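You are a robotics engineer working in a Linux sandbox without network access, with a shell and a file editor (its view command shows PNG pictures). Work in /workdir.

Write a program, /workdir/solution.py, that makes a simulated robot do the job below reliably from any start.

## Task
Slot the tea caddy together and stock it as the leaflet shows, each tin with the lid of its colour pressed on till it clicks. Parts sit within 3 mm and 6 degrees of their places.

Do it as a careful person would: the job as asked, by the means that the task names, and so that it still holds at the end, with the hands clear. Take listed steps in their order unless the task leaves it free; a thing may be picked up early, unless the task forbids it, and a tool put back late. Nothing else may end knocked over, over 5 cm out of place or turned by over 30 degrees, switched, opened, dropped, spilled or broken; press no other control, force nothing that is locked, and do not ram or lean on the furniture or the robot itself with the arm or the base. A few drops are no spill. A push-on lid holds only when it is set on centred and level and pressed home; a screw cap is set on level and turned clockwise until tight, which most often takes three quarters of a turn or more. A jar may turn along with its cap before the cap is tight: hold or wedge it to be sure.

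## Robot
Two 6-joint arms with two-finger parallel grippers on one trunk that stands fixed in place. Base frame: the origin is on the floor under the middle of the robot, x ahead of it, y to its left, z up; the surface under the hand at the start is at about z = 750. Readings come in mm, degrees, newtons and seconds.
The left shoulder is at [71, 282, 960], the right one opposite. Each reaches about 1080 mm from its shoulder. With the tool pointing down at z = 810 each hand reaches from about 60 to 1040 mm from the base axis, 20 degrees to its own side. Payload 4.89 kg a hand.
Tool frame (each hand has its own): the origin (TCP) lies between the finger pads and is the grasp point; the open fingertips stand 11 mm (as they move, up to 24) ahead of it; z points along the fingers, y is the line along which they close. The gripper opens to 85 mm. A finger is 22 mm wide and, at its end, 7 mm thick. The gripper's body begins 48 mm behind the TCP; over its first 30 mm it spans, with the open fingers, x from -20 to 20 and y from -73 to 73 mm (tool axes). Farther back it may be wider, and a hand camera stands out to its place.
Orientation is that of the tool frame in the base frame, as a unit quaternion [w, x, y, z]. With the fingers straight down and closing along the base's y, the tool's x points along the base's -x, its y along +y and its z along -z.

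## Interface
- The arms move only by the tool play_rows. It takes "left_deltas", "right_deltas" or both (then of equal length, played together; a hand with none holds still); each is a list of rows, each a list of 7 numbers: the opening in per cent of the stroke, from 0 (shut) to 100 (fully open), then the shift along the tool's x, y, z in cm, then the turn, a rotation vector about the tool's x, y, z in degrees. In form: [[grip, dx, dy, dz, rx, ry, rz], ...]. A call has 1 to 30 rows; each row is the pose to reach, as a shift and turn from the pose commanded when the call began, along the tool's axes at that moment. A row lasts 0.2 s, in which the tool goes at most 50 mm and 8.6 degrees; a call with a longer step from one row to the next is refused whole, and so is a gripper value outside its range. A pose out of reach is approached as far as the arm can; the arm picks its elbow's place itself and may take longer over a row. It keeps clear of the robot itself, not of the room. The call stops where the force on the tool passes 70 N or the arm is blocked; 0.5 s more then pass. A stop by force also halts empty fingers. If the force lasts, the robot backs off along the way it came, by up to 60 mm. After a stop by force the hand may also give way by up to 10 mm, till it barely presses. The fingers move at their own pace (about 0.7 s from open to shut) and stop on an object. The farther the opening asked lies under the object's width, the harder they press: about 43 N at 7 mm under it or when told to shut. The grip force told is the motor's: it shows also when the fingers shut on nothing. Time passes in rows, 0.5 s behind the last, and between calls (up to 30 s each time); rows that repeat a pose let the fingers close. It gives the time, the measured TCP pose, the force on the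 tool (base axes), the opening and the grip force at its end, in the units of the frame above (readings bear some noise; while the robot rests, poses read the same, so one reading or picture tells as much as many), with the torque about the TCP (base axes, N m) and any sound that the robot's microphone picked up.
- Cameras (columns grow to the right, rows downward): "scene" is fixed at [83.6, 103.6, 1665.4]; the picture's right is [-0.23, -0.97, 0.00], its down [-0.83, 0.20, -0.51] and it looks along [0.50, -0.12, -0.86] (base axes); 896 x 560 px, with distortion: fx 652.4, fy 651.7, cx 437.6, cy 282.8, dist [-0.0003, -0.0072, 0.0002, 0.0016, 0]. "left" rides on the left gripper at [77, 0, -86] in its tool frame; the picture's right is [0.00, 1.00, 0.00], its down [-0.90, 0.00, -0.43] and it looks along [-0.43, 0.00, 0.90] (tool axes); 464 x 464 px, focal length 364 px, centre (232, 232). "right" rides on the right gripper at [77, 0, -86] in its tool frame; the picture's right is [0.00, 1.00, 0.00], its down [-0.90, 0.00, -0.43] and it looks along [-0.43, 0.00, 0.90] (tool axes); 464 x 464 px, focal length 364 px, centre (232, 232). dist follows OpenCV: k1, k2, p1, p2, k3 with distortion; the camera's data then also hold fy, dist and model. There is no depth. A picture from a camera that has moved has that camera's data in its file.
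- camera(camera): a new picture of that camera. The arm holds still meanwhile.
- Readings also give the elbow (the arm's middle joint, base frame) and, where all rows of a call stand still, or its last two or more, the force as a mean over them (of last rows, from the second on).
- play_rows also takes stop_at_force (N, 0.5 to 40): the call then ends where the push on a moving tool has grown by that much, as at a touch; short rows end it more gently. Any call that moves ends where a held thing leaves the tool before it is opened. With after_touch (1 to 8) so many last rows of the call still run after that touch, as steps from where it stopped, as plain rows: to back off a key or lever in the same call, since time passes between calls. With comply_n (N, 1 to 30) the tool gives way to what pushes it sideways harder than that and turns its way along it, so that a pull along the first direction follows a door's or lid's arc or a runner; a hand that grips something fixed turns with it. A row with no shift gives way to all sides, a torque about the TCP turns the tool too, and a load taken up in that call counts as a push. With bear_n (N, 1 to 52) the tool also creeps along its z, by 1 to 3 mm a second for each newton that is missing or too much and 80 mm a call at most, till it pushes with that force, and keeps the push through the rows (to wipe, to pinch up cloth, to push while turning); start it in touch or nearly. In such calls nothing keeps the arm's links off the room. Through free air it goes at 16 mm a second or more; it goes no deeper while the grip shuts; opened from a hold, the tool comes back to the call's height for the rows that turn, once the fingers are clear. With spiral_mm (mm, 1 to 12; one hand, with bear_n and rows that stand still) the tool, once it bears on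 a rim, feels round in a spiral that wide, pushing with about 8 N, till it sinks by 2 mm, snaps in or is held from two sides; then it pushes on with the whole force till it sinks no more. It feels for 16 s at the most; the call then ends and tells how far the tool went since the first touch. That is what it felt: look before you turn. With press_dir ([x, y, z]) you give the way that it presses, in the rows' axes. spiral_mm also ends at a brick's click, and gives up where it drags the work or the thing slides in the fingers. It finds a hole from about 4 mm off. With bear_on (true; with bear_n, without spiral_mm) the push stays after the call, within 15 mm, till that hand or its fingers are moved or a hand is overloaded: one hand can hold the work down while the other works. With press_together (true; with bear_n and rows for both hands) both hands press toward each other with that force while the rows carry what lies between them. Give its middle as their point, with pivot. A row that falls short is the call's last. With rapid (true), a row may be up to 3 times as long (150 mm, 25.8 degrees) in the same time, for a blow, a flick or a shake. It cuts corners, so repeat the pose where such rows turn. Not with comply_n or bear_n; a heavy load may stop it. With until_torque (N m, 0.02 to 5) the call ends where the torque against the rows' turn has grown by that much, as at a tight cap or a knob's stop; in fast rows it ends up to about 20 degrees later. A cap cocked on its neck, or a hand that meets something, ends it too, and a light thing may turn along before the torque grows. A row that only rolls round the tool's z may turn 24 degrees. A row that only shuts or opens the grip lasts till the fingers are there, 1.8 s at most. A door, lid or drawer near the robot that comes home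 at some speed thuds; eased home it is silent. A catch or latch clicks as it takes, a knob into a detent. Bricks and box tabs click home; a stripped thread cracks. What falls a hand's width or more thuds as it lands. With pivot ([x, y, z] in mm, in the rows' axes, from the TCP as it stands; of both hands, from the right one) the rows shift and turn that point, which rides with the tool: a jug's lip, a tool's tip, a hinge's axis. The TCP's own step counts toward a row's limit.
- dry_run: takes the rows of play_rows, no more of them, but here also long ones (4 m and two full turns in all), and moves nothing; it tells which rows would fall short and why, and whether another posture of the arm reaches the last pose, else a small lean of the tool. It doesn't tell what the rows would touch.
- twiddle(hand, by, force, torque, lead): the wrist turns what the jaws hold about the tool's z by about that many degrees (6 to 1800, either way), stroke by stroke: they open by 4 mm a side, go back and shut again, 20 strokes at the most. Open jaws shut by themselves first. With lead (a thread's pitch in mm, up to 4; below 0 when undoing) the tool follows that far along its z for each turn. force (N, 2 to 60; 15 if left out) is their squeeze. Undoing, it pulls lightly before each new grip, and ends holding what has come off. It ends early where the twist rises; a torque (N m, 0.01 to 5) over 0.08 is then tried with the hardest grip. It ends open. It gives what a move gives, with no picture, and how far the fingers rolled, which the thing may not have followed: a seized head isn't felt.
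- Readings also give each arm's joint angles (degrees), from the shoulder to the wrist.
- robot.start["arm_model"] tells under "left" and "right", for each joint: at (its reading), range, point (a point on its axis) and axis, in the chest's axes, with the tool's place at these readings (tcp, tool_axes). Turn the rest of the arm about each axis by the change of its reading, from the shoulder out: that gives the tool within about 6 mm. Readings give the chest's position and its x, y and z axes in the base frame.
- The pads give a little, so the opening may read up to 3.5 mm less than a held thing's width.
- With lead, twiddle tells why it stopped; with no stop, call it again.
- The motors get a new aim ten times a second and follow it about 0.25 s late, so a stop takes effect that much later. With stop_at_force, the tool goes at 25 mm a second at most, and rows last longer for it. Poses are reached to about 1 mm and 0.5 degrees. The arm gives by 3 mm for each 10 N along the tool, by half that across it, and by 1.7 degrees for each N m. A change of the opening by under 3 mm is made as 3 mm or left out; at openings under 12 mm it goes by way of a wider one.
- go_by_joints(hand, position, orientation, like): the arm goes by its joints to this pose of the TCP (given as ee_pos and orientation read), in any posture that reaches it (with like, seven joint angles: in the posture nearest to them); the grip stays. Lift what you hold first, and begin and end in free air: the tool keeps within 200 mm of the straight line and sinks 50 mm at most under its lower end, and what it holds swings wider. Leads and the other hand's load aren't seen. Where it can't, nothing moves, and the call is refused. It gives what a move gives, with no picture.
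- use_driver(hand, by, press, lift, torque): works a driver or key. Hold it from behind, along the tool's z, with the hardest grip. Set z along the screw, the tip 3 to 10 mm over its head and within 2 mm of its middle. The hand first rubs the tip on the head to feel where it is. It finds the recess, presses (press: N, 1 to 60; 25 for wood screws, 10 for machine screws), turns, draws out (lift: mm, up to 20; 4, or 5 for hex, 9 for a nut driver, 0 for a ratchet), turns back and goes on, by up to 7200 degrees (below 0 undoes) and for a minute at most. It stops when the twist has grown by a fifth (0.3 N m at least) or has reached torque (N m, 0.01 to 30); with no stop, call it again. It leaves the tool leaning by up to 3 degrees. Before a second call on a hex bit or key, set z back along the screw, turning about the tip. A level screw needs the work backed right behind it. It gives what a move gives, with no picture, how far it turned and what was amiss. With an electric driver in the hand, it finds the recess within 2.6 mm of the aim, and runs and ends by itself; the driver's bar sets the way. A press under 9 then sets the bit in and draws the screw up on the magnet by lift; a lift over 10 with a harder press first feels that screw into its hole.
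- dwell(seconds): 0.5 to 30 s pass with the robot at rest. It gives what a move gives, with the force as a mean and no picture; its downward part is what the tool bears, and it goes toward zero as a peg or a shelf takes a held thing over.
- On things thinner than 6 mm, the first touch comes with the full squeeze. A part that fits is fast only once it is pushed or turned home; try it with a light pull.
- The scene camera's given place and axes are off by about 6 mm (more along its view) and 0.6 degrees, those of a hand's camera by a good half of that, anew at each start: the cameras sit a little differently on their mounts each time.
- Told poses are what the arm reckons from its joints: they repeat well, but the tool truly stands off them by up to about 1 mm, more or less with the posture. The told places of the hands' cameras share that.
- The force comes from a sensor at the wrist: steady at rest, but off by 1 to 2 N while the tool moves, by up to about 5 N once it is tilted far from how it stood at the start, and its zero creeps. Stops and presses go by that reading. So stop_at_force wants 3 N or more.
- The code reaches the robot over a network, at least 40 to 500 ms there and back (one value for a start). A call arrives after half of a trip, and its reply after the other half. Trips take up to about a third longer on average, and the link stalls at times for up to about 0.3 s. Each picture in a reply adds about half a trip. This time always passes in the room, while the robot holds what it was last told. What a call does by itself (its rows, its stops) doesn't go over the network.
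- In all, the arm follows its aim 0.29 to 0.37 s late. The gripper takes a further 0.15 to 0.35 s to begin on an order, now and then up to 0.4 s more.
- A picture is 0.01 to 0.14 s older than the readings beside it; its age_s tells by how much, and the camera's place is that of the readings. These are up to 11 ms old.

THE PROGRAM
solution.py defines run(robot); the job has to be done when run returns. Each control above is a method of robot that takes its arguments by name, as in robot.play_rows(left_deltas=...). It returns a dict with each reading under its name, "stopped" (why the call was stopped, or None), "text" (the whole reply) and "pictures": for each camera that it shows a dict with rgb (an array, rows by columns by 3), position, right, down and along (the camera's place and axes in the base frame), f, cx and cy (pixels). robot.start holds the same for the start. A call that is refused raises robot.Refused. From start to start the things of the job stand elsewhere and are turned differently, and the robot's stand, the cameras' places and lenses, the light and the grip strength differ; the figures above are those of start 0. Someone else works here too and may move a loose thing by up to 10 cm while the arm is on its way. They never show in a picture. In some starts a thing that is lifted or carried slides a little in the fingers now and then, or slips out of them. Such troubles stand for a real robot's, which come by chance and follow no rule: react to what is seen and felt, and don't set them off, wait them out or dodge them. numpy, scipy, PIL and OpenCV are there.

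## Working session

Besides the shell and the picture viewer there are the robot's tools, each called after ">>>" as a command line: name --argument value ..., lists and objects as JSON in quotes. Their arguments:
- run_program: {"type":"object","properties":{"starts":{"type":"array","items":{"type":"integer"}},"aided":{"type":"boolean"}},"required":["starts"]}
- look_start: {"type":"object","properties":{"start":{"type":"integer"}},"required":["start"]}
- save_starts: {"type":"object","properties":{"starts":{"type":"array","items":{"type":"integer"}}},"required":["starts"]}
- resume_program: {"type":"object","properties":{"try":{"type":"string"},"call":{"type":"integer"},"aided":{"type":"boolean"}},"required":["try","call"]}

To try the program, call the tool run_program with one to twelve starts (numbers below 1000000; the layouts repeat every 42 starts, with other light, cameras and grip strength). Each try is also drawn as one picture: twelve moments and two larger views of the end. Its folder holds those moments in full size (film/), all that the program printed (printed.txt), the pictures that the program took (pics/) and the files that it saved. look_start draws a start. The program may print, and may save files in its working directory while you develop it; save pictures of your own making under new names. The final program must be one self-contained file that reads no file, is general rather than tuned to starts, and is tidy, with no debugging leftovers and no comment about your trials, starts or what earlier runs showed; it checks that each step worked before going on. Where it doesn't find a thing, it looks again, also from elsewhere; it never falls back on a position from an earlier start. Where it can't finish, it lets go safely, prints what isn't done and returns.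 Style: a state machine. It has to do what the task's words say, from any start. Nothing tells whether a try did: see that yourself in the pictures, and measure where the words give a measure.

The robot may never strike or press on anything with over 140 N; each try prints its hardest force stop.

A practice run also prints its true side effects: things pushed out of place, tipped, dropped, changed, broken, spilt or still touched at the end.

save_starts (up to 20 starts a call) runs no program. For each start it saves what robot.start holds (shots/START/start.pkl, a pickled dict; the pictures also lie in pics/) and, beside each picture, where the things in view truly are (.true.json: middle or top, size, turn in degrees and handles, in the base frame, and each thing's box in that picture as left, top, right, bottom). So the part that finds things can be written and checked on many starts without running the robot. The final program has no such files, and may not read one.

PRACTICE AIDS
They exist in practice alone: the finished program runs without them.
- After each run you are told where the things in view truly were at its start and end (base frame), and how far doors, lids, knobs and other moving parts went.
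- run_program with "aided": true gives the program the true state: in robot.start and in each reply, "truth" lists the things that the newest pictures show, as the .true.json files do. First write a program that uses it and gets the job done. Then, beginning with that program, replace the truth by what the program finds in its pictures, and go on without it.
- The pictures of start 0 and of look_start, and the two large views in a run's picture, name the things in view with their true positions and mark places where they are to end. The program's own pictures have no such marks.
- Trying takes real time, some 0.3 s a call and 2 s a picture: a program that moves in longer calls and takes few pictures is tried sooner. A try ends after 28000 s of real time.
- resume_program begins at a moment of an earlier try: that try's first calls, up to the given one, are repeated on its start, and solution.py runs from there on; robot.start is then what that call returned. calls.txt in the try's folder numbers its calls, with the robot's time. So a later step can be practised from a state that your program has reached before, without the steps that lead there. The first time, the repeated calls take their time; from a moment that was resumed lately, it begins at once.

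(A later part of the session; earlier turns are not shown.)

View /workdir/dev/o.png

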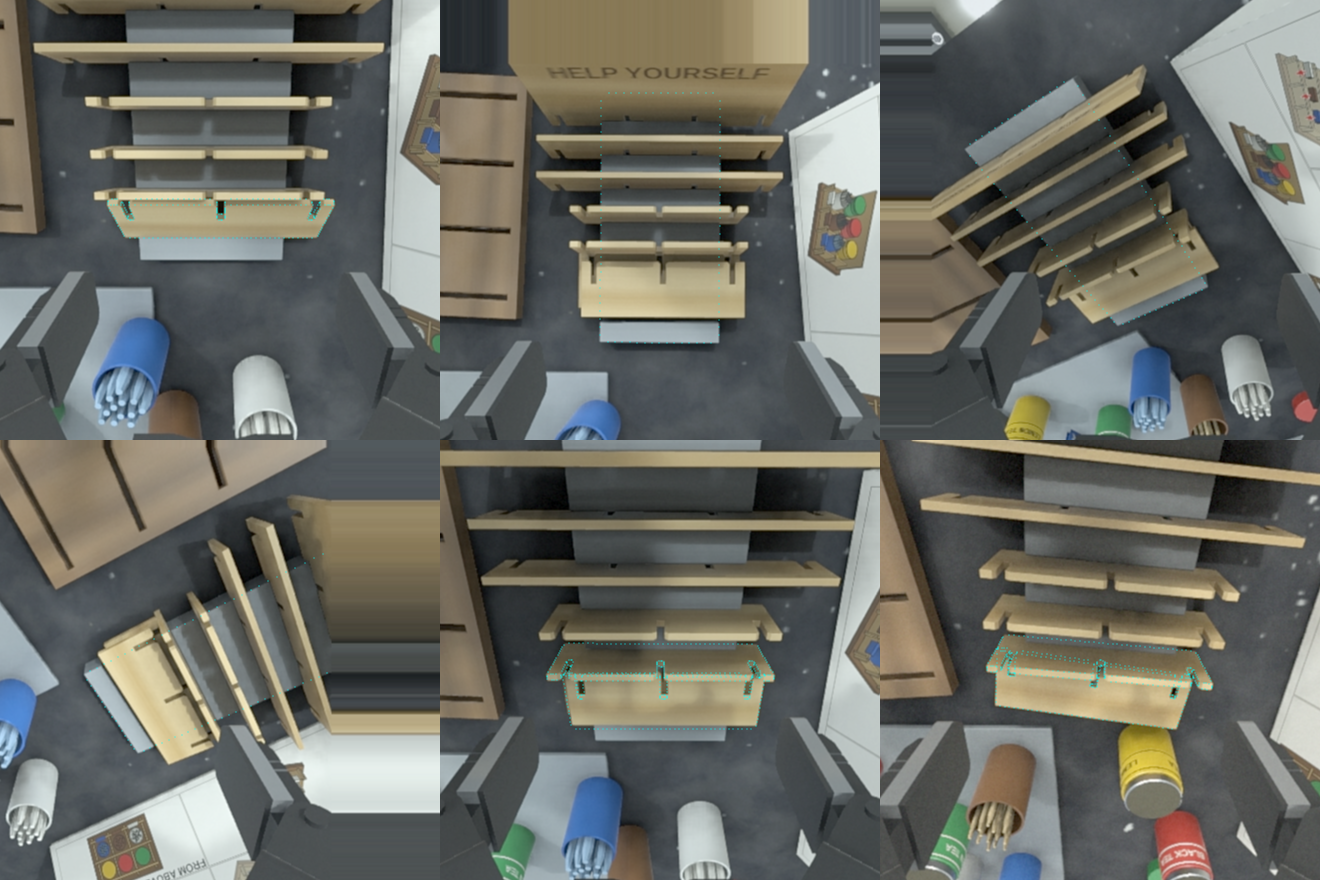

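```bash
cd /workdir; ls; ls src dev; wc -l src/*.py; cat build.sh; cat src/i_plan.py
```

```text
build.sh
dev
pics
runs
shots
solution.py
src
start0
dev:
L.py
cal6.npy
e1.py
e2.py
e3.py
e4.py
e5.py
exp_dry.py
geo.py
grid.py
hook.py
hook_drop.py
hook_wall.py
kin0.py
m.py
m0.png
m12.png
m16.png
m20.png
m24.png
m28.png
m4.png
m8.png
meas.py
mont.py
o.png
o2.png
src_v1
src_v2
src_v3
src_v4
src_v5
src_v6
sub.py
sum.py
t10.py
t11.py
t12.py
t13.py
t14.py
t15.py
t16.py
t17.py
t18.py
t19.py
t2.py
t20.py
t21.py
t22.py
t23.py
t24.py
t3.py
t30.py
t31.py
t32.py
t33.py
t34.py
t35.py
t36.py
t37.py
t38.py
t4.py
t40.py
t41.py
t42.py
t43.py
t44.py
t45.py
t46.py
t47.py
t48.py
t49.py
t5.py
t50.py
t51.py
t52.py
t53.py
t54.py
t55.py
t56.py
t57.py
t58.py
t59.py
t6.py
t60.py
t61.py
t7.py
t8.py
t9.py
t_cal.py
worlds
xlib.py

src:
a_head.py
b_solid.py
c_arm.py
d_view.py
e_parts.py
f_find.py
g_stock.py
h_cell.py
i_plan.py
z_job.py
    90 src/a_head.py
   111 src/b_solid.py
   285 src/c_arm.py
   286 src/d_view.py
   100 src/e_parts.py
    77 src/f_find.py
   205 src/g_stock.py
   330 src/h_cell.py
   225 src/i_plan.py
   523 src/z_job.py
  2232 total
#!/bin/sh
# usage: build.sh [hookfile]
cd /workdir; cat src/[a-z]_*.py $1 > solution.py; python -m py_compile solution.py && rm -rf __pycache__

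# ---------------------------------------------------------------- planning a move

# Fingers that come askew to a thing need slack in their opening, and they give it a twist as they shut.
Grasp = collections.namedtuple("Grasp", "tool width cost twist slack", defaults=[np.eye(4), 0.0])
# Of a kind of part: the turns that leave it the same, its grasps, the heights over its seat at which it enters
# and below which it cannot be caught on an edge, the push that takes it home, and its play there.
Kind = collections.namedtuple("Kind", "turns grasps entry engaged push play")
Plan = collections.namedtuple("Plan", "arm grasp opening turn target cost")
APPROACH, JAW_PLAY, RELEASE_PLAY, LEAST_GAP = 75.0, 11.0, 6.5, 0.7


def pinch(tip, axes, width, cost):
    """The grasp that brings the middle of the fingertips to tip when they have closed to width."""
    return Grasp(pose(np.asarray(tip) - fingertip(width) * axes[:, 2], axes), width, cost)


def from_above(width, floors, leans, places=(0,), yaw=0.0, cost=0.0):
    """Grasps whose fingertips reach down to one of the floors, the first of which is the best."""
    return [pinch((x, 0, floor + FINGER_HALF_WIDTH * abs(np.sin(np.radians(lean)))), hand_down(yaw, lean), width,
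                  cost + abs(lean) / 6 + abs(floor - floors[0]) / 2 + abs(x) / 6)
            for floor, lean, x in itertools.product(floors, leans, places)]


def slanted_clip_grasps():
    """Grasps by a clip's ends that keep clear of the table both while it lies and when it stands."""
    grasps = []
    for slant, back, side in itertools.product((25, 35, 45, 55, 65), (0, 3), (90, -90)):
        sine, cosine = np.sin(np.radians(slant)), np.cos(np.radians(slant))
        tip = (0, 4.0 - back - FINGER_HALF_WIDTH * cosine, 1.5 + FINGER_HALF_WIDTH * sine)
        grasps.append(pinch(tip, turn(X * slant) @ hand_down(side), 40, back + abs(slant - 45) / 10))
    return grasps


def all_round_grasps(shape, places=(0,)):
    """Grasps across a round thing from every slant, which keep clear of the table whichever way up it is."""
    (radius, _, middle), grasps = shape.solids[0].half, []
    for lean, depth, place in itertools.product(range(-175, 180, 10), (8, 1), places):
        sine, cosine = np.sin(np.radians(lean)), np.cos(np.radians(lean))
        rise = max(1.5 + FINGER_HALF_WIDTH * abs(sine) - middle, 0) * np.sign(cosine) * (abs(cosine) > 0.4)
        grasps.append(pinch((depth * sine, 0, middle + rise + place), hand_down(0, lean), 2 * radius,
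                            abs(abs(lean) % 90 - 45) / 10 + 8 - depth + abs(place) / 4))
    return grasps


def scooping_grasps(wall):
    """Grasps by the faces of a fallen wall, at its top edge or a corner, with the fingers pitched to clear what it lies on."""
    (end, _, middle), depth, grasps = wall.solids[0].half, 15.0, []
    entries = list(itertools.product((0, end - 30, end - 9, 30 - end, 9 - end), (0, 20, -20)))
    entries += [(side * end, -side * lean) for side in (1, -1) for lean in (25, 45, 65)]
    for (x, lean), pitch in itertools.product(entries, (0, 20, -20, 33, -33)):
        pivot = pose((x, 0, 2 * middle), hand_down(0, lean)) @ pose(depth / 2 * Z)
        grasp = pinch(apply(pivot, depth / 2 * Z), pivot[:3, :3], 5, abs(x) / 20 + abs(lean) / 10 + abs(pitch) / 2)
        grasps.append(grasp._replace(twist=pivot @ pose(axes=turn(X * pitch)) @ inv(pivot),
                                     slack=depth * abs(np.tan(np.radians(pitch)))))
    return grasps


def edge_grasps(wall):
    """Grasps across a fallen wall from its top edge to its bottom edge, if the fingers open that far."""
    end, _, middle = wall.solids[0].half
    places = (0, 30, -30, end - 26, 26 - end, end - 6, 6 - end) if 2 * middle < STROKE else ()
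    return [pinch((x, side * (depth - FINGER_HALF_WIDTH * abs(np.sin(np.radians(lean)))), middle),
                  turn(X * 90 * side) @ hand_down(0, lean), 2 * middle, abs(x) / 10 + abs(lean) / 3 + 4 - depth)
            for x, side, depth, lean in itertools.product(places, (1, -1), (4, 1.2), (0, 12, -12))]


LEANS = (0, 15, -15, 28, -28, 38, -38, 48, -48)
ROUND, TWO_WAYS = np.arange(0, 360, 15), (0, 180)
KINDS = {SHORT_WALL: Kind(TWO_WAYS, from_above(5, (30,), LEANS, (0, 24, -24, 44, -44)), 14, 6.5, 18, (0.5, 0.3, 0.1)),
         LONG_WALL: Kind(TWO_WAYS, from_above(5, (20,), LEANS), 44, 16, 22, (0.5, 0.3, 0.1)),
         TALL_WALL: Kind(TWO_WAYS, from_above(5, (78,), LEANS), 44, 16, 22, (0.5, 0.3, 0.1)),
         TIN: Kind(ROUND, from_above(52, (48.5, 53), LEANS) + from_above(48, (65,), (0,), cost=1), 44, 14, 0, (5, 5, 0)),
         POT: Kind(ROUND, from_above(50, (49, 56), LEANS), 48, 14, 0, (5, 5, 0)),
         LID: Kind(ROUND, from_above(54.6, (2, 5, 7.5), LEANS), 10, 4, 22, (3, 3, 0)),
         CLIP: Kind(TWO_WAYS, from_above(11, (5, 9), LEANS, (0, 9, -9)), 18, 10, 25, (10, 0.6, 0.5))}
END_GRASPS = from_above(40, (4, 9), LEANS, yaw=90)
SLANTED_GRASPS = slanted_clip_grasps()
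LYING_GRASPS = [pinch((0, depth - FINGER_HALF_WIDTH * abs(np.sin(np.radians(lean))), CLIP_HEIGHT / 2),
                      turn(X * 90) @ hand_down(yaw, lean), 40 if yaw % 180 else CLIP_HEIGHT, 4 - depth + abs(lean) / 6)
                for depth in (3.5, 1.0) for yaw in (90, 270, 0, 180) for lean in LEANS[:5]]
TWISTING_GRASPS = [Grasp(grasp.tool, grasp.width, grasp.cost + abs(yaw) / 5, flat((0, 0, 0), yaw), 40 * abs(np.sin(np.radians(yaw))))
                   for grasp in from_above(11, (4,), LEANS) for yaw in (22, -22, 42, -42)]
# The grasps with which a fallen thing is stood up, and those with which it is laid down elsewhere first.
RIGHTING = {CLIP: SLANTED_GRASPS, **{shape: all_round_grasps(shape) for shape in (TIN, POT, LID)},
            **{wall: scooping_grasps(wall) for wall in WALL_NAMES}}
SHIFTING = {LID: RIGHTING[LID], **{shape: all_round_grasps(shape, (0, 20, -20)) for shape in (TIN, POT)},
            **{wall: edge_grasps(wall) for wall in WALL_NAMES},
            CLIP: LYING_GRASPS + [grasp._replace(tool=flipped(CLIP, np.eye(4)) @ grasp.tool) for grasp in SLANTED_GRASPS]}
# Places on the table at which a lying wall juts out over the edge with a top corner.
BRINKS = np.array([flat(place, yaw + skew) for along in range(130, 560, 70) for skew in (25, -25)
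                   for place, yaw in (((along, 24, 0), 0), ((24, along, 0), -90))])


def jaws(width, play):
    """An opening that leaves this much play; the gripper does not go straight to the smallest ones."""
    return max(width + play, 12.5)


def headroom(thing, T):
    """How far a thing is raised from T to be clear of its place and of all that may stand on the table."""
    return max(KINDS[thing.shape].entry + 45, TABLE_Z + 100 - T[2, 3])


class Planner:
    """Chooses the arm and the grasp with which a thing can be both picked up and put down."""

    def __init__(self, cell, thing, ignoring=()):
        self.cell, self.thing, self.kind = cell, thing, KINDS[thing.shape]
        self.room = cell.room((thing, *ignoring))
        self.turns = np.array([flat((0, 0, 0), angle) for angle in self.kind.turns])
        self.most_cant = 1.0 if thing.shape in RACK_WALLS else 0.6

    def cheapest(self, arm, poses, ways, opening, start):
        """The least cost of working at one of the tool poses, coming and going by the ways, and that pose's index."""
        stops = [poses + np.c_[way, np.zeros(len(poses))][:, :, None] * (0, 0, 0, 1) for way in ways]
        spare = np.min([arm.arm_clearance(stop, self.room) for stop in [poses] + stops], 0)
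        swing = np.degrees(Rotation.from_matrix(start[:3, :3].T @ poses[:, :3, :3]).magnitude())
        other = self.cell.other(arm)
        crowded = arm.arm_clearance(poses, other.solids(next(other.perches()))) < 10
        cant = np.abs(poses[:, 2, 1])
        bounds = np.maximum(20 - spare, 0) / 6 + swing / 150 + 8 * crowded + 25 * cant ** 2
        bounds[(spare <= 0) | (poses[:, 2, 2] > -0.3) | (cant > self.most_cant)] = np.inf
        points, best = hand_points(round(opening)), (np.inf, 0)
        for i in bounds.argsort():
            if bounds[i] + 2 >= best[0]:
                break
            gap = arm.hand_clearance(poses[i], points, self.room)[0]
            if gap > LEAST_GAP:
                path = [between(poses[i], stop[i], share) for stop in stops for share in (0.1, 0.25, 0.5, 1)]
                passing = arm.hand_clearance(path, points, self.room).min()
                if passing > LEAST_GAP:
                    best = min(best, (bounds[i] + 12 / min(passing, 8) + 4 / min(gap, 8), i))
        return best

    def pick(self, arm, grasp, T):
        """The cost of taking the thing from T with this grasp, and the turn and the opening that go with it."""
        poses = T @ self.turns @ grasp.twist @ grasp.tool
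        ways = [-APPROACH * poses[:, :3, 2], np.tile(headroom(self.thing, T) * Z, (len(poses), 1))]
        span = grasp.width + grasp.slack
        for play, extra in ((JAW_PLAY, 0), (RELEASE_PLAY, 4)):
            cost, i = self.cheapest(arm, poses, ways, jaws(span, play), arm.aim)
            if cost < np.inf:
                break
        return cost + extra, self.turns[i], jaws(span, play)

    def place(self, arm, in_hand, width, targets, start):
        """The cost of the best way to put the thing, held like this, on one of the targets, and its pose there."""
        places = (np.array(targets)[:, None] @ self.turns).reshape(-1, 4, 4)
        ways = [np.array([headroom(self.thing, T) * Z for T in places])]
        cost, i = self.cheapest(arm, places @ inv(in_hand), ways, jaws(width, RELEASE_PLAY), start)
        return cost, places[i]

    def plan(self, grasps, targets, source=None):
        """The cheapest plan that takes the thing to one of the targets, or None."""
        source = self.thing.T if source is None else source
        best, least = None, np.inf
        options = [(grasp.cost + (4 if arm.side < 0 else 0), arm, grasp) for arm in self.cell.arms if arm.calibrated
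                   for grasp in grasps]
        for cost, arm, grasp in sorted(options, key=lambda option: option[0]):
            if cost + 4 > least or not len(targets):
                break
            picking, turned, opening = self.pick(arm, grasp, source)
            if cost + picking + 2 < least:
                placing, target = self.place(arm, inv(grasp.tool), grasp.width, targets, source @ turned @ grasp.tool)
                if cost + picking + placing < least:
                    least = cost + picking + placing
                    best = Plan(arm, grasp, opening, turned, target, least)
        return best

    def free_spots(self, radius, count=5):
        """Places on the table or the tray with the most room round them, well within reach."""
        cell = self.cell
        u, v = np.meshgrid(np.arange(60, TABLE_WIDTH - 60, 15), np.arange(45, 520, 15))
        places = apply(cell.table.T, np.stack([u, v, 0 * u], -1).reshape(-1, 3))
        beyond = np.abs(apply(inv(cell.tray.T), places))[:, :2] - TRAY.solids[0].half[:2]
        places[:, 2] += TRAY_TOP * (beyond.max(1) < 0)
        solids = [s for s in self.room if s.distance(places - 3 * Z).min() > 0 or s.T[2, 3] > TABLE_Z + TRAY_TOP]
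        room = nearest(places + 10 * Z, solids, 110.0)
        merits = np.where((np.abs(beyond.max(1)) > 34) & (room > radius), room, -np.inf)
        span = np.linalg.norm(places - cell.left.shoulder, axis=1)
        merits -= np.maximum(np.maximum(span - 800, 380 - span), 0) / 2
        spots = []
        while len(spots) < count and merits.max() > -np.inf:
            spots.append(places[merits.argmax()])
            merits[np.linalg.norm(places - spots[-1], axis=1) < 70] = -np.inf
        return spots

    def resting_places(self, lying=False):
        """Poses in which the thing can be set down for a while."""
        cell, shape = self.cell, self.thing.shape
        stance = pose(axes=turn(X * 90 * lying)) @ pose(-shape.solids[0].T[:3, 3])
        if shape in RACK_WALLS:
            places = ([resting(shape, T @ stance, cell.platforms())[0] for T in cell.table.T @ BRINKS] if lying else
                      [cell.rack.T @ rack_slot(i) for i in range(len(RACK_WALLS))])
            others = cell.hiders([self.thing] + [cell.rack] * (not lying))
            gaps = [nearest(apply(T, shape.skin), others, 20.0 if lying else 85.0).min() for T in places]
            return [T for T, gap in zip(places, gaps) if gap > max(max(gaps) - 5, 8)]
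        yaws = range(0, 360, 30) if lying else range(0, 180, 30) if shape is CLIP else (0,)
        spots = self.free_spots(60 if lying and shape in (TIN, POT) else 42)
        return [resting(shape, flat(spot, yaw) @ stance, cell.platforms()[:1])[0] for spot in spots for yaw in yaws]

    def stopover(self, goal=None):
        """A plan that sets the thing down out of the way, and so that it can go on from there to goal; or None."""
        def first(grasps, places, good):
            while places:
                plan = self.plan(grasps, places)
                if plan is None or good(plan.target):
                    return plan
                places = [T for T in places if min(max(apart(T @ turned, plan.target)) for turned in self.turns) > 1]
            return None

        def handy(T):
            return goal is None or self.plan(self.kind.grasps, [goal], T) is not None

        shape, stands = self.thing.shape, self.resting_places()
        if shape in RACK_WALLS and self.thing.T[2, 2] > 0.98:
            return first(self.kind.grasps, stands, handy)
        if shape not in RACK_WALLS and upright(self.thing.T):
            free = nearest(self.thing.middle, self.cell.tray.solids[1:]) > 25
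            others = END_GRASPS + TWISTING_GRASPS * int(free) if shape is CLIP else []
            return first(self.kind.grasps + others, stands, handy) or first(RIGHTING[shape], stands, handy)
        return (first(RIGHTING[shape], stands, handy)
                or first(SHIFTING[shape], self.resting_places(lying=True), lambda T: self.plan(RIGHTING[shape], stands, T)))
```

```bash
cd /workdir; cat src/z_job.py
```

```text
# ---------------------------------------------------------------- the job

# Where on the table the hand's camera looks, and along which line of sight: at first, and if something is still missing.
SURVEY = [(400, 70, (0.1, 0, -1)), (610, 80, (0.4, 0, -1)), (570, 300, (0.4, 0.1, -1)), (440, 260, (0, 0, -1)),
          (540, 430, (0.35, 0.45, -1)), (380, 500, (0, 0.7, -1)), (200, 400, (0, 0.1, -1)), (200, 400, (0.5, 0.2, -1))]
SECOND_SURVEY = [(100, 300, (0, 0, -1)), (200, 100, (0, 0, -1)), (360, 60, (0, 0.5, -1)), (520, 50, (0, 0.4, -1)),
                 (650, 50, (0.2, 0.3, -1)), (650, 200, (0.2, -0.4, -1)), (650, 380, (0.2, 0, -1)), (500, 200, (-0.3, 0, -1)),
                 (600, 540, (0.2, 0.2, -1)), (400, 420, (0, 0, -1)), (400, 560, (-0.2, 0.8, -1))]
MOST_SETBACKS, MOST_TRIES = 25, 12
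HEIGHT_TOLERANCE, TURN_TOLERANCE = 2.3, 4.5
# How far beside its place a part may be left: at first, and at the most if it is hard to set right.
LEAST_LEEWAY, MOST_LEEWAY = 1.7, 2.8


class Step:
    """One part of the leaflet: a thing and its place on the base; of a lid, also the tin that it closes."""

    def __init__(self, thing, base, place, tin=None):
        self.thing, self.base, self.place, self.tin = thing, base, place, tin
        self.done = self.clicked = self.checked = False
        self.tries = self.presses = 0
        self.leeway = LEAST_LEEWAY

    @property
    def goal(self):
        return self.base.T @ self.place

    @property
    def unpressed(self):
        return self.tin is not None and not self.clicked

    @property
    def aim(self):
        """Where the thing is brought: to its goal, but a loose lid to just where its tin stands."""
        return shifted(self.goal, (self.tin.T - self.goal)[:3, 3] * (1, 1, 0)) if self.unpressed else self.goal

    def error(self, T):
        """How far the middle of the thing at T is beside and above its goal, and by what angle it is turned."""
        shape, offset = self.thing.shape, inv(self.goal) @ T
        x, y, z = apply(offset, shape.solids[0].T[:3, 3]) - shape.solids[0].T[:3, 3]
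        yaw = 0.0 if shape.solids[0].cylinder else wrap(heading(offset[:3, 0]), 180)
        return np.hypot(x, y), z, np.hypot(angle_between(offset[:3, 2], Z), yaw)

    def sits(self, T, leeway=None):
        beside, above, angle = self.error(T)
        return beside < (leeway or self.leeway) and abs(above) < HEIGHT_TOLERANCE and angle < TURN_TOLERANCE

    def wants_sliding(self):
        return self.thing.shape not in RACK_WALLS and not self.unpressed and self.sits(self.thing.T, leeway=9)

    def wants_pressing(self):
        beside, above, angle = self.error(self.thing.T)
        proud = self.unpressed or above > HEIGHT_TOLERANCE or angle > TURN_TOLERANCE
        return self.thing.shape in (CLIP, LID) and self.presses < 3 and proud and beside < 3 and -3 < above < 9 and angle < 12


class Job:
    """The state machine: each state is a method that returns the next one."""

    def __init__(self, robot):
        self.cell = Cell(robot)
        self.arm = self.cell.left
        self.views, self.rounds, self.steps = [], [], []
        self.step = self.thing = self.plan = self.target = self.origin = None
        self.final, self.relocated, self.misses, self.setbacks, self.trouble = False, False, 0, 0, None

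    def advance(self, state):
        try:
            return state()
        except (Trouble, ValueError, self.cell.robot.Refused) as trouble:
            self.trouble = trouble
            self.setbacks += 8 if isinstance(trouble, Lost) else 1
            return self.recover if self.setbacks <= MOST_SETBACKS else self.finish

    # Getting to know the table

    def find_caddy(self):
        cell, arm = self.cell, self.cell.left
        below = arm.shoulder * (1, 0.4, 0) + (400, 0, TABLE_Z)
        hint = locate_base(View(cell.robot.camera(camera="scene")["pictures"]["scene"]))
        places = ([] if hint is None else [hint[:3, 3]]) + [below + (0, y, 0) for y in (0, -200, 200, 400)]
        for place in places:
            views = [cell.look(arm, place, 480, toward=-Z)]
            base = locate_base(views[0])
            if base is None:
                continue
            views.append(cell.look(arm, apply(base, (-40, -20, 0)), 480, toward=-Z, unlike=views, spread=15))
            base, _ = refine(GROOVED_BASE, base, views, ON_TABLE, reaches=(6, 3, 2))
            table = locate_table(base, views)
            if table is not None:
                cell.base.T, cell.table.T, self.views = base, table, views
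                cell.unexplored = [STOCK_AREA.moved(table), LEAFLET_AREA.moved(table)]
                return self.calibrate
        raise Trouble("the base is not to be seen")

    def calibrate(self):
        self.views += self.cell.calibrate(self.cell.left)
        self.rounds = [SURVEY, SECOND_SURVEY]
        return self.survey

    def survey(self):
        cell, table = self.cell, self.cell.table.T
        if not self.rounds:
            raise Trouble(self.trouble)
        for u, v, toward in self.rounds.pop(0):
            try:
                self.views.append(cell.look(cell.left, apply(table, (u, v, 20)), 370, toward=table[:3, :3] @ toward))
            except NoWay:
                continue
        return self.find_stock if self.steps else self.map_fixtures

    def map_fixtures(self):
        cell, views = self.cell, self.views
        known = cell.base.solids
        table, _ = refine(TABLE, cell.table.T, views, (5, 5, 0.5, 0, 0, 1), known, (4, 2))
        found = []
        for shape, start, span in ((FULL_RACK, RACK_ON_TABLE, 60), (TRAY, TRAY_ON_TABLE, 40), (LEAFLET, LEAFLET_ON_TABLE, 70)):
            T, support = locate_fixture(shape, table @ start, views, known, span)
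            if support < 0.3:
                self.trouble = "the rack, the tray or the leaflet is not to be seen"
                return self.survey
            known += shape.at(T)
            found.append(T)
        height = (found[0][2, 3] + cell.base.T[2, 3]) / 2
        for thing, T in zip((cell.table, cell.rack, cell.tray, cell.leaflet), [table] + found):
            thing.T = flat((*T[:2, 3], height), heading(T[:3, 0]))
        cell.parts = [Thing(WALL_NAMES[shape], shape, cell.rack.T @ rack_slot(i), "wood") for i, shape in enumerate(RACK_WALLS)]
        cell.balance(cell.left, views)
        return self.list_steps

    def list_steps(self):
        cell = self.cell
        teas, sundries = read_leaflet(cell.leaflet.T, self.views, cell.hiders([cell.leaflet]))
        if teas is None or sundries is None:
            self.trouble = "the leaflet cannot be read"
            return self.survey
        walls = cell.parts[::-1]
        tins = [Thing(f"{colour} tin", TIN, colour=colour) for colour in teas]
        lids = [Thing(f"{colour} lid", LID, colour=colour) for colour in teas]
        pots = [Thing(f"{colour} pot", POT, colour=colour) for colour in sundries]
        clips = [Thing(f"{colour} name clip", CLIP, colour=colour) for colour in sundries]
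        cell.parts += lids + tins + pots + clips

        def row(things, y, z, under=(None,) * 3):
            return [Step(thing, cell.base, flat((x, y, z)), tin) for thing, x, tin in zip(things, (-PITCH, 0, PITCH), under)]

        self.steps = ([Step(wall, cell.base, place) for wall, (_, place) in zip(walls, WALL_PLACES)]
                      + row(clips, -PITCH, WALL_TOP - CLIP_DEPTH) + row(tins, PITCH / 2, BASE_TOP)
                      + row(lids, PITCH / 2, BASE_TOP + LID_SEAT, tins) + row(pots, -PITCH / 2, BASE_TOP))
        return self.find_stock

    def find_stock(self):
        """Looks in the views for all parts whose place is not known, and takes a closer look at doubtful ones."""
        cell = self.cell
        for thing in [part for part in cell.parts if part.T is None]:
            for looks in range(4):
                thing.T, merit = cell.find(thing, self.views)
                if merit > SURE or merit < 0.25 or looks == 3:
                    break
                self.views.append(cell.inspect(cell.left, thing, self.views[-1:]))
                thing.T = None
            thing.T, thing.seen = thing.T if merit > (SURE if self.rounds else SEEN) else None, True
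        if self.rounds and any(part.T is None for part in cell.parts):
            return self.survey
        cell.unexplored = []
        return self.next_step if cell.right.calibrated or self.step else self.calibrate_right

    def calibrate_right(self):
        """Calibrates the right hand while the base is still bare; where that fails, the left one works alone."""
        cell, arm = self.cell, self.cell.right
        for _ in range(2):
            try:
                cell.balance(arm, [cell.look(arm, apply(cell.tray.T, -50 * X), 370, without=cell.parts)])
                cell.calibrate(arm)
                break
            except Trouble:
                cell.relocate(cell.left, cell.base)
        return self.next_step

    def lose(self, thing):
        """Starts a search for a part that is not where it was thought to be: round that place, then all over the table."""
        cell = self.cell
        self.trouble, self.setbacks = f"the {thing.name} is not to be found", self.setbacks + (1 if thing.T is not None else 8)
        self.views, self.rounds = [], [SURVEY, SECOND_SURVEY]
        if thing.T is not None:
            thing.lost_at = thing.middle
            u, v, _ = apply(inv(cell.table.T), thing.lost_at)
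            self.rounds.insert(0, [(u, v, (0, 0, -1)), (u - 40, v + 50, (0.4, -0.2, -1)), (u + 40, v - 50, (0.2, 0.4, -1))])
        thing.T, cell.unexplored = None, [STOCK_AREA.moved(cell.table.T)]
        return self.survey if self.setbacks <= MOST_SETBACKS else self.finish

    def bear_out(self, thing):
        """Looks closely at a part, twice if need be, and notes its pose. Returns whether it is there."""
        cell, self.views = self.cell, []
        for _ in range(2):
            self.views.append(cell.inspect(cell.left, thing, self.views))
            for carrier in (cell.base, cell.rack):
                if thing in cell.riders(carrier) and cell.has_moved(cell.left, carrier, self.views):
                    self.views = [cell.inspect(cell.left, thing)]
            T, merit = cell.fit(thing, self.views)
            if merit > CLEAR or merit < 0.25:
                break
        there = merit > (SEEN if thing.seen else SURE)
        if there:
            thing.T, thing.seen = T, True
        return there

    # Carrying out a step

    def next_step(self):
        self.step = next((step for step in self.steps if not step.done), None)
        if self.step is None:
            return self.review
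        if self.step.tries >= MOST_TRIES:
            return self.finish
        self.thing = self.step.thing
        return self.sight if self.thing.T is not None else self.lose(self.thing)

    def sight(self):
        """Makes sure of the thing and of its neighbours."""
        cell, thing, step = self.cell, self.thing, self.step
        if not self.bear_out(thing):
            return self.lose(thing)
        if thing is step.thing and not step.checked and (step.sits(thing.T) or step.wants_pressing()):
            self.final = True
            return self.check
        if thing.shape in (CLIP, LID, POT):
            self.orient(thing)
        views, placed = self.views, [step.thing for step in self.steps if step.done]
        near = [part for part in cell.things([thing] + placed)
                if part in cell.parts and np.linalg.norm(part.middle - thing.middle) < 180]
        for part in cell.amiss(near, views):
            if not self.bear_out(part):
                return self.lose(part)
        self.views = views
        return self.choose

    def orient(self, thing):
        """Makes the pose of a clip, a lid or a pot tell which of its ends is the open one."""
        cell = self.cell
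        if abs(thing.T[2, 2]) < 0.8:
            self.views.append(cell.inspect(cell.left, thing, self.views))
            thing.T, _ = cell.fit(thing, self.views)
        thing.T = right_way_up(thing.shape, thing.T, self.views, cell.hiders([thing]))

    def choose(self):
        """Plans the next move: to the goal, else to a handier place, else clearing away a neighbour."""
        cell, thing, step = self.cell, self.thing, self.step
        planner, wanted = Planner(cell, thing), thing is step.thing
        step.tries += 1
        self.plan = planner.plan(KINDS[thing.shape].grasps, [step.aim]) if wanted else None
        self.final = self.plan is not None
        self.plan = self.plan or planner.stopover(step.aim if wanted else None)
        if self.plan:
            self.arm, thing.T = self.plan.arm, thing.T @ self.plan.turn
            self.head_for(self.plan.target)
            return self.pick
        placed = [step.thing for step in self.steps if step.done]
        others = [part for part in cell.things([thing] + placed) if part in cell.parts]
        others.sort(key=lambda part: part.solids[0].distance(thing.middle))
        for count in range(1, 4):
            for chosen in itertools.combinations(others[:5], count):
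                if Planner(cell, thing, chosen).stopover():
                    self.thing = next((other for other in chosen if Planner(cell, other).stopover()), chosen[0])
                    return self.sight
        raise Trouble(f"the {thing.name} cannot be got at")

    def head_for(self, target):
        self.target = inv(self.step.aim) @ target if self.final else target

    @property
    def destination(self):
        return self.step.aim @ self.target if self.final else self.target

    def reach(self, goal, grip=None):
        try:
            self.cell.go(self.arm, goal, grip)
        except NoWay:
            self.arm.bar(goal)
            raise

    def pick(self):
        cell, arm, thing, grasp = self.cell, self.arm, self.thing, self.plan.grasp
        twist, thing.seen = grasp.twist, False
        self.reach(thing.T @ twist @ grasp.tool @ pose(-APPROACH * Z), self.plan.opening)
        view = arm.picture()
        T, merit = cell.fit_level(thing, thing.T, [view])
        if merit < SEEN or np.linalg.norm(apply(T, thing.shape.solids[0].T[:3, 3]) - thing.middle) > 5:
            raise Trouble(f"the {thing.name} is no longer where it was")
        thing.T, _ = cell.fit(thing, self.views + [view])
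        if arm is cell.right:
            thing.T, _ = cell.fit_level(thing, thing.T, [view])
        tool = thing.T @ twist @ grasp.tool
        if arm.feel(tool @ pose(-50 * Z), tool, force=8, step=4.5) and apart(arm.tool, tool)[0] > 3.5:
            raise Trouble(f"a finger met something beside the {thing.name}")
        arm.set_grip(0)
        if not arm.holds(grasp.width, grasp.slack):
            arm.set_grip(min(max(self.plan.opening, arm.opening + RELEASE_PLAY), STROKE))
            raise Trouble(f"the fingers missed the {thing.name}")
        thing.T = thing.T @ twist
        thing.in_hand, thing.width, arm.load = inv(arm.aim) @ thing.T, grasp.width, thing
        self.origin, self.misses, self.relocated, self.step.checked = thing.T, 0, False, False
        if self.final and self.step.wants_sliding():
            return self.slide
        arm.move(shifted(arm.aim, headroom(thing, thing.T) * Z), step=20)
        return self.carry

    def slide(self):
        """Shifts a part that is down in the caddy already to the middle of its place."""
        self.arm.feel(shifted(self.arm.aim, (self.destination - self.thing.T)[:3, 3] * (1, 1, 0)), force=10, step=1.5)
        return self.release

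    def carry(self):
        """Brings the thing over its destination and looks at both from there."""
        cell, arm, thing, step = self.cell, self.arm, self.thing, self.step
        self.reach(shifted(self.destination, headroom(thing, self.destination) * Z) @ inv(thing.in_hand))
        view, before = arm.picture(), thing.in_hand
        in_hand = cell.fit_held(thing, view)
        thing.in_hand = before if in_hand is None else in_hand
        if self.final and not cell.follow(cell.base, [view]) and not self.relocated:
            self.relocated = True
            cell.relocate(arm, cell.base)
            return self.replan
        if self.final and step.unpressed:
            T, merit = cell.fit_level(step.tin, step.tin.T, [view])
            if merit > SURE:
                step.tin.T = between(step.tin.T, T, 0.6)
        gap, angle = apart(before, thing.in_hand)
        return self.replan if gap > 5 or angle > 4 else self.insert

    def replan(self):
        """Checks that the destination can still be reached with the thing as it is held now."""
        arm, thing = self.arm, self.thing
        cost, target = Planner(self.cell, thing).place(arm, thing.in_hand, thing.width, [self.destination], arm.aim)
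        if self.final and (cost == np.inf or self.misses > 2):
            return self.put_back
        if cost < np.inf:
            self.head_for(target)
        return self.carry

    def put_back(self):
        """Gives up the destination for now and chooses a place where the thing can be let go."""
        arm, thing = self.arm, self.thing
        planner = Planner(self.cell, thing)
        cost, target = planner.place(arm, thing.in_hand, thing.width, [self.origin], arm.aim)
        if cost == np.inf or apart(self.origin, self.destination)[0] < 1:
            places = [T for T in planner.resting_places() if apart(T, self.destination)[0] > 20]
            cost, target = planner.place(arm, thing.in_hand, thing.width, places or [self.origin], arm.aim)
        self.final, self.target, self.misses = False, target if cost < np.inf else self.origin, 0
        return self.carry

    def insert(self):
        """Lowers the thing until it touches, works it in if it has caught on an edge, and pushes it home."""
        arm, thing, kind = self.arm, self.thing, KINDS[self.thing.shape]
        seat = self.destination @ inv(thing.in_hand)
        fitted = thing.shape in RACK_WALLS or self.final and kind.push > 0
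        engaged = kind.engaged if self.final else 10.5 if fitted else 14
        arm.heard.clear()

        def caught():
            """Lowers on, slowly at the last. Returns whether the thing has stopped short of its seat."""
            if not (arm.aim[2, 3] > seat[2, 3] + 7 and arm.feel(lifted(arm.aim, seat[2, 3] + 6), force=7, step=4.5)):
                arm.feel(lifted(arm.aim, seat[2, 3] - 9), force=6, step=1.5)
            return arm.tool[2, 3] - seat[2, 3] > engaged and not arm.heard_click()

        if not (self.final and thing.shape is SHORT_WALL and self.tip_in()):
            arm.move(shifted(seat, (kind.entry + 25) * Z), step=20)
        for gropes in itertools.count():
            if not caught():
                break
            if gropes == 2 * fitted:
                self.misses, self.relocated = self.misses + 1, False
                arm.move(lifted(arm.aim, max(seat[2, 3] + headroom(thing, self.destination), arm.aim[2, 3] + 20)), step=20)
                return self.carry if self.misses < 2 else self.put_back
            arm.grope(3.5)
        if self.final and kind.push:
            arm.feel(shifted(arm.aim, -(3 + 0.4 * kind.push) * Z), force=kind.push, step=1.5)
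        return self.release

    def tip_in(self):
        """Sets one end of a wall into its groove and slides it up to the groove's end, so that the other end fits too."""
        arm, wall = self.arm, self.thing

        def by_end(end):
            return lambda along, up, angle: self.destination @ nudged(end, (along, 0, up, 0, angle, 0)) @ inv(end) @ inv(wall.in_hand)

        ways = [by_end(flat((0, 0, 0), yaw) @ pose(wall.shape.solids[0].half[0] * X)) for yaw in TWO_WAYS]
        tipped = max(ways, key=lambda way: arm.arm_clearance(way(0, 4, 3), self.cell.room())[0])
        arm.move(tipped(-2.5, 30, 3), step=20)
        if arm.feel(tipped(-2.5, 4.5, 3), force=8, step=3):
            return False
        arm.feel(tipped(1.3, 4.5, 3), force=8, step=1.5)
        return not arm.feel(tipped(1.3, 4, 1.5), tipped(1.3, 3, 0), force=8, step=1.5)

    def release(self):
        arm, thing = self.arm, self.thing
        if self.final and self.step.tin is not None:
            self.step.clicked |= arm.heard_click()
        thing.T = shifted(self.destination, ((arm.tool @ thing.in_hand) - self.destination)[:3, 3] * (1, 1, 0))
        thing.in_hand, arm.load = None, None
        arm.set_grip(jaws(thing.width, RELEASE_PLAY))
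        arm.move(shifted(arm.aim, headroom(thing, thing.T) * Z), step=20)
        return self.check

    def check(self):
        """Looks at what has been set down; a step is done only when its part is seen to sit in its place."""
        cell, thing, step = self.cell, self.thing, self.step
        if not self.final:
            return self.next_step if thing is step.thing or self.bear_out(thing) else self.lose(thing)
        views, step.checked = [], True
        for _ in range(2):
            views.append(cell.inspect(self.arm, thing, views))
            if cell.has_moved(self.arm, cell.base, views):
                views = [cell.inspect(self.arm, thing)]
            T, merit = self.measure(step, views)
            if merit > SURE and step.sits(T):
                break
        if merit < SEEN:
            return self.lose(thing)
        thing.T, thing.seen = step.goal if thing.shape in RACK_WALLS and step.sits(T) else T, True
        if step.clicked:
            step.tin.T = shifted(step.tin.T, (T - step.tin.T)[:3, 3] * (1, 1, 0))
        if step.wants_pressing():
            return self.press
        step.done = step.sits(T) and not step.unpressed
        if step.done:
            cell.left.barred, cell.right.barred = [], []
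        else:
            self.trouble, step.leeway = f"the {thing.name} does not sit in its place", min(step.leeway + 0.3, MOST_LEEWAY)
        return self.next_step

    def measure(self, step, views):
        """The pose of a part in the caddy and its merit: right down in its seat, unless another pose fits clearly better."""
        home = self.cell.fit_level(step.thing, step.aim, views, KINDS[step.thing.shape].play)
        free = self.cell.fit(step.thing, views)
        return free if free[1] > home[1] + 0.1 else home

    def press(self):
        """Presses a part home with the shut fingertips. A lid that stays silent under a second press has clicked before."""
        cell, arm, thing, step = self.cell, self.arm, self.thing, self.step
        step.presses += 1
        planner, top = Planner(cell, thing), 2 * thing.shape.solids[0].half[2]
        level = pose(thing.T[:3, 3], step.goal[:3, :3])
        for grasp in from_above(0, (top,), LEANS):
            cost, T = planner.place(arm, inv(grasp.tool), 0, [level], arm.aim)
            if cost < np.inf:
                tool = T @ grasp.tool
                self.reach(shifted(tool, 40 * Z), 0)
                arm.heard.clear()
                arm.move(shifted(tool, 10 * Z), step=20)
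                arm.feel(shifted(tool, -25 * Z), force=30 + 3 * step.presses, step=1.5)
                step.clicked |= step.tin is not None and (arm.heard_click() or step.presses > 1)
                arm.move(shifted(tool, 50 * Z), step=20)
                break
        return self.check

    # Setbacks and the end

    def recover(self):
        """After a setback: sees what the hand still holds, backs off, and takes the step up again."""
        cell, arm, thing = self.cell, self.arm, self.arm.load
        arm.play([arm.aim] * 3)
        if thing is not None and arm.opening > 2:
            thing.width = arm.opening
            arm.feel(shifted(arm.aim, max(TABLE_Z + 110 - (arm.aim @ thing.in_hand)[2, 3], 5) * Z), force=25, step=4.5)
            self.misses += 1
            return self.replan if self.misses < 3 else self.put_back
        if thing is not None:
            thing.T, thing.in_hand, arm.load = arm.tool @ thing.in_hand, None, None
        if arm.aim[2, 3] < TABLE_Z + 140:
            arm.feel(arm.aim @ pose(-50 * Z), force=25, step=4.5)
        if thing is None:
            return self.next_step if self.steps else self.find_caddy
        below = [T for T in (self.destination, self.origin) if np.linalg.norm((T - thing.T)[:2, 3]) < 15]
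        if not below:
            return self.lose(thing)
        thing.T = below[0]
        return self.sight

    def review(self):
        """Looks the stocked caddy over once more; a part that seems amiss is checked again."""
        cell, views = self.cell, []
        for x, y, toward in ((0, -45, (0, 0.45, -1)), (0, 20, (0.2, 0, -1))):
            views.append(cell.look(cell.left, apply(cell.base.T, (x, y, 70)), 270, toward=cell.base.T[:3, :3] @ toward,
                                   without=cell.parts))
        if cell.has_moved(cell.left, cell.base, views):
            raise Trouble("the base has been moved")
        for step in self.steps:
            if step.thing.shape in (CLIP, LID, POT) and step.tries < MOST_TRIES:
                (T, merit), step.leeway = self.measure(step, views), MOST_LEEWAY
                if merit < SEEN or not step.sits(T):
                    step.done, step.tries = False, step.tries + 4
                    self.step, self.thing, self.arm, self.final = step, step.thing, cell.left, True
                    return self.check
        return self.finish

    def finish(self):
        """Lets go of what is still held, takes the hands clear and says what is not done."""
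        cell = self.cell
        for arm in cell.arms:
            try:
                if arm.load is not None:
                    arm.load.T, arm.load.in_hand, arm.load = None, None, None
                    arm.feel(lifted(arm.aim, TABLE_Z), force=6, step=4.5)
                    arm.set_grip(arm.opening + 2 * JAW_PLAY)
                    arm.move(shifted(arm.aim, 120 * Z), step=20)
                if cell.table.T is not None and not arm.parked:
                    cell.park(arm)
            except (Trouble, cell.robot.Refused) as trouble:
                print(f"The {arm.hand} hand could not be taken clear: {trouble}.")
        undone = [step.thing.name for step in self.steps if not step.done]
        if undone or not self.steps:
            print(f"Not done: {', '.join(undone) or 'the whole job'} ({self.trouble}).")
        else:
            print("The caddy is put together and stocked.")


def run(robot):
    job = Job(robot)
    state = job.find_caddy
    while state:
        state = job.advance(state)
```

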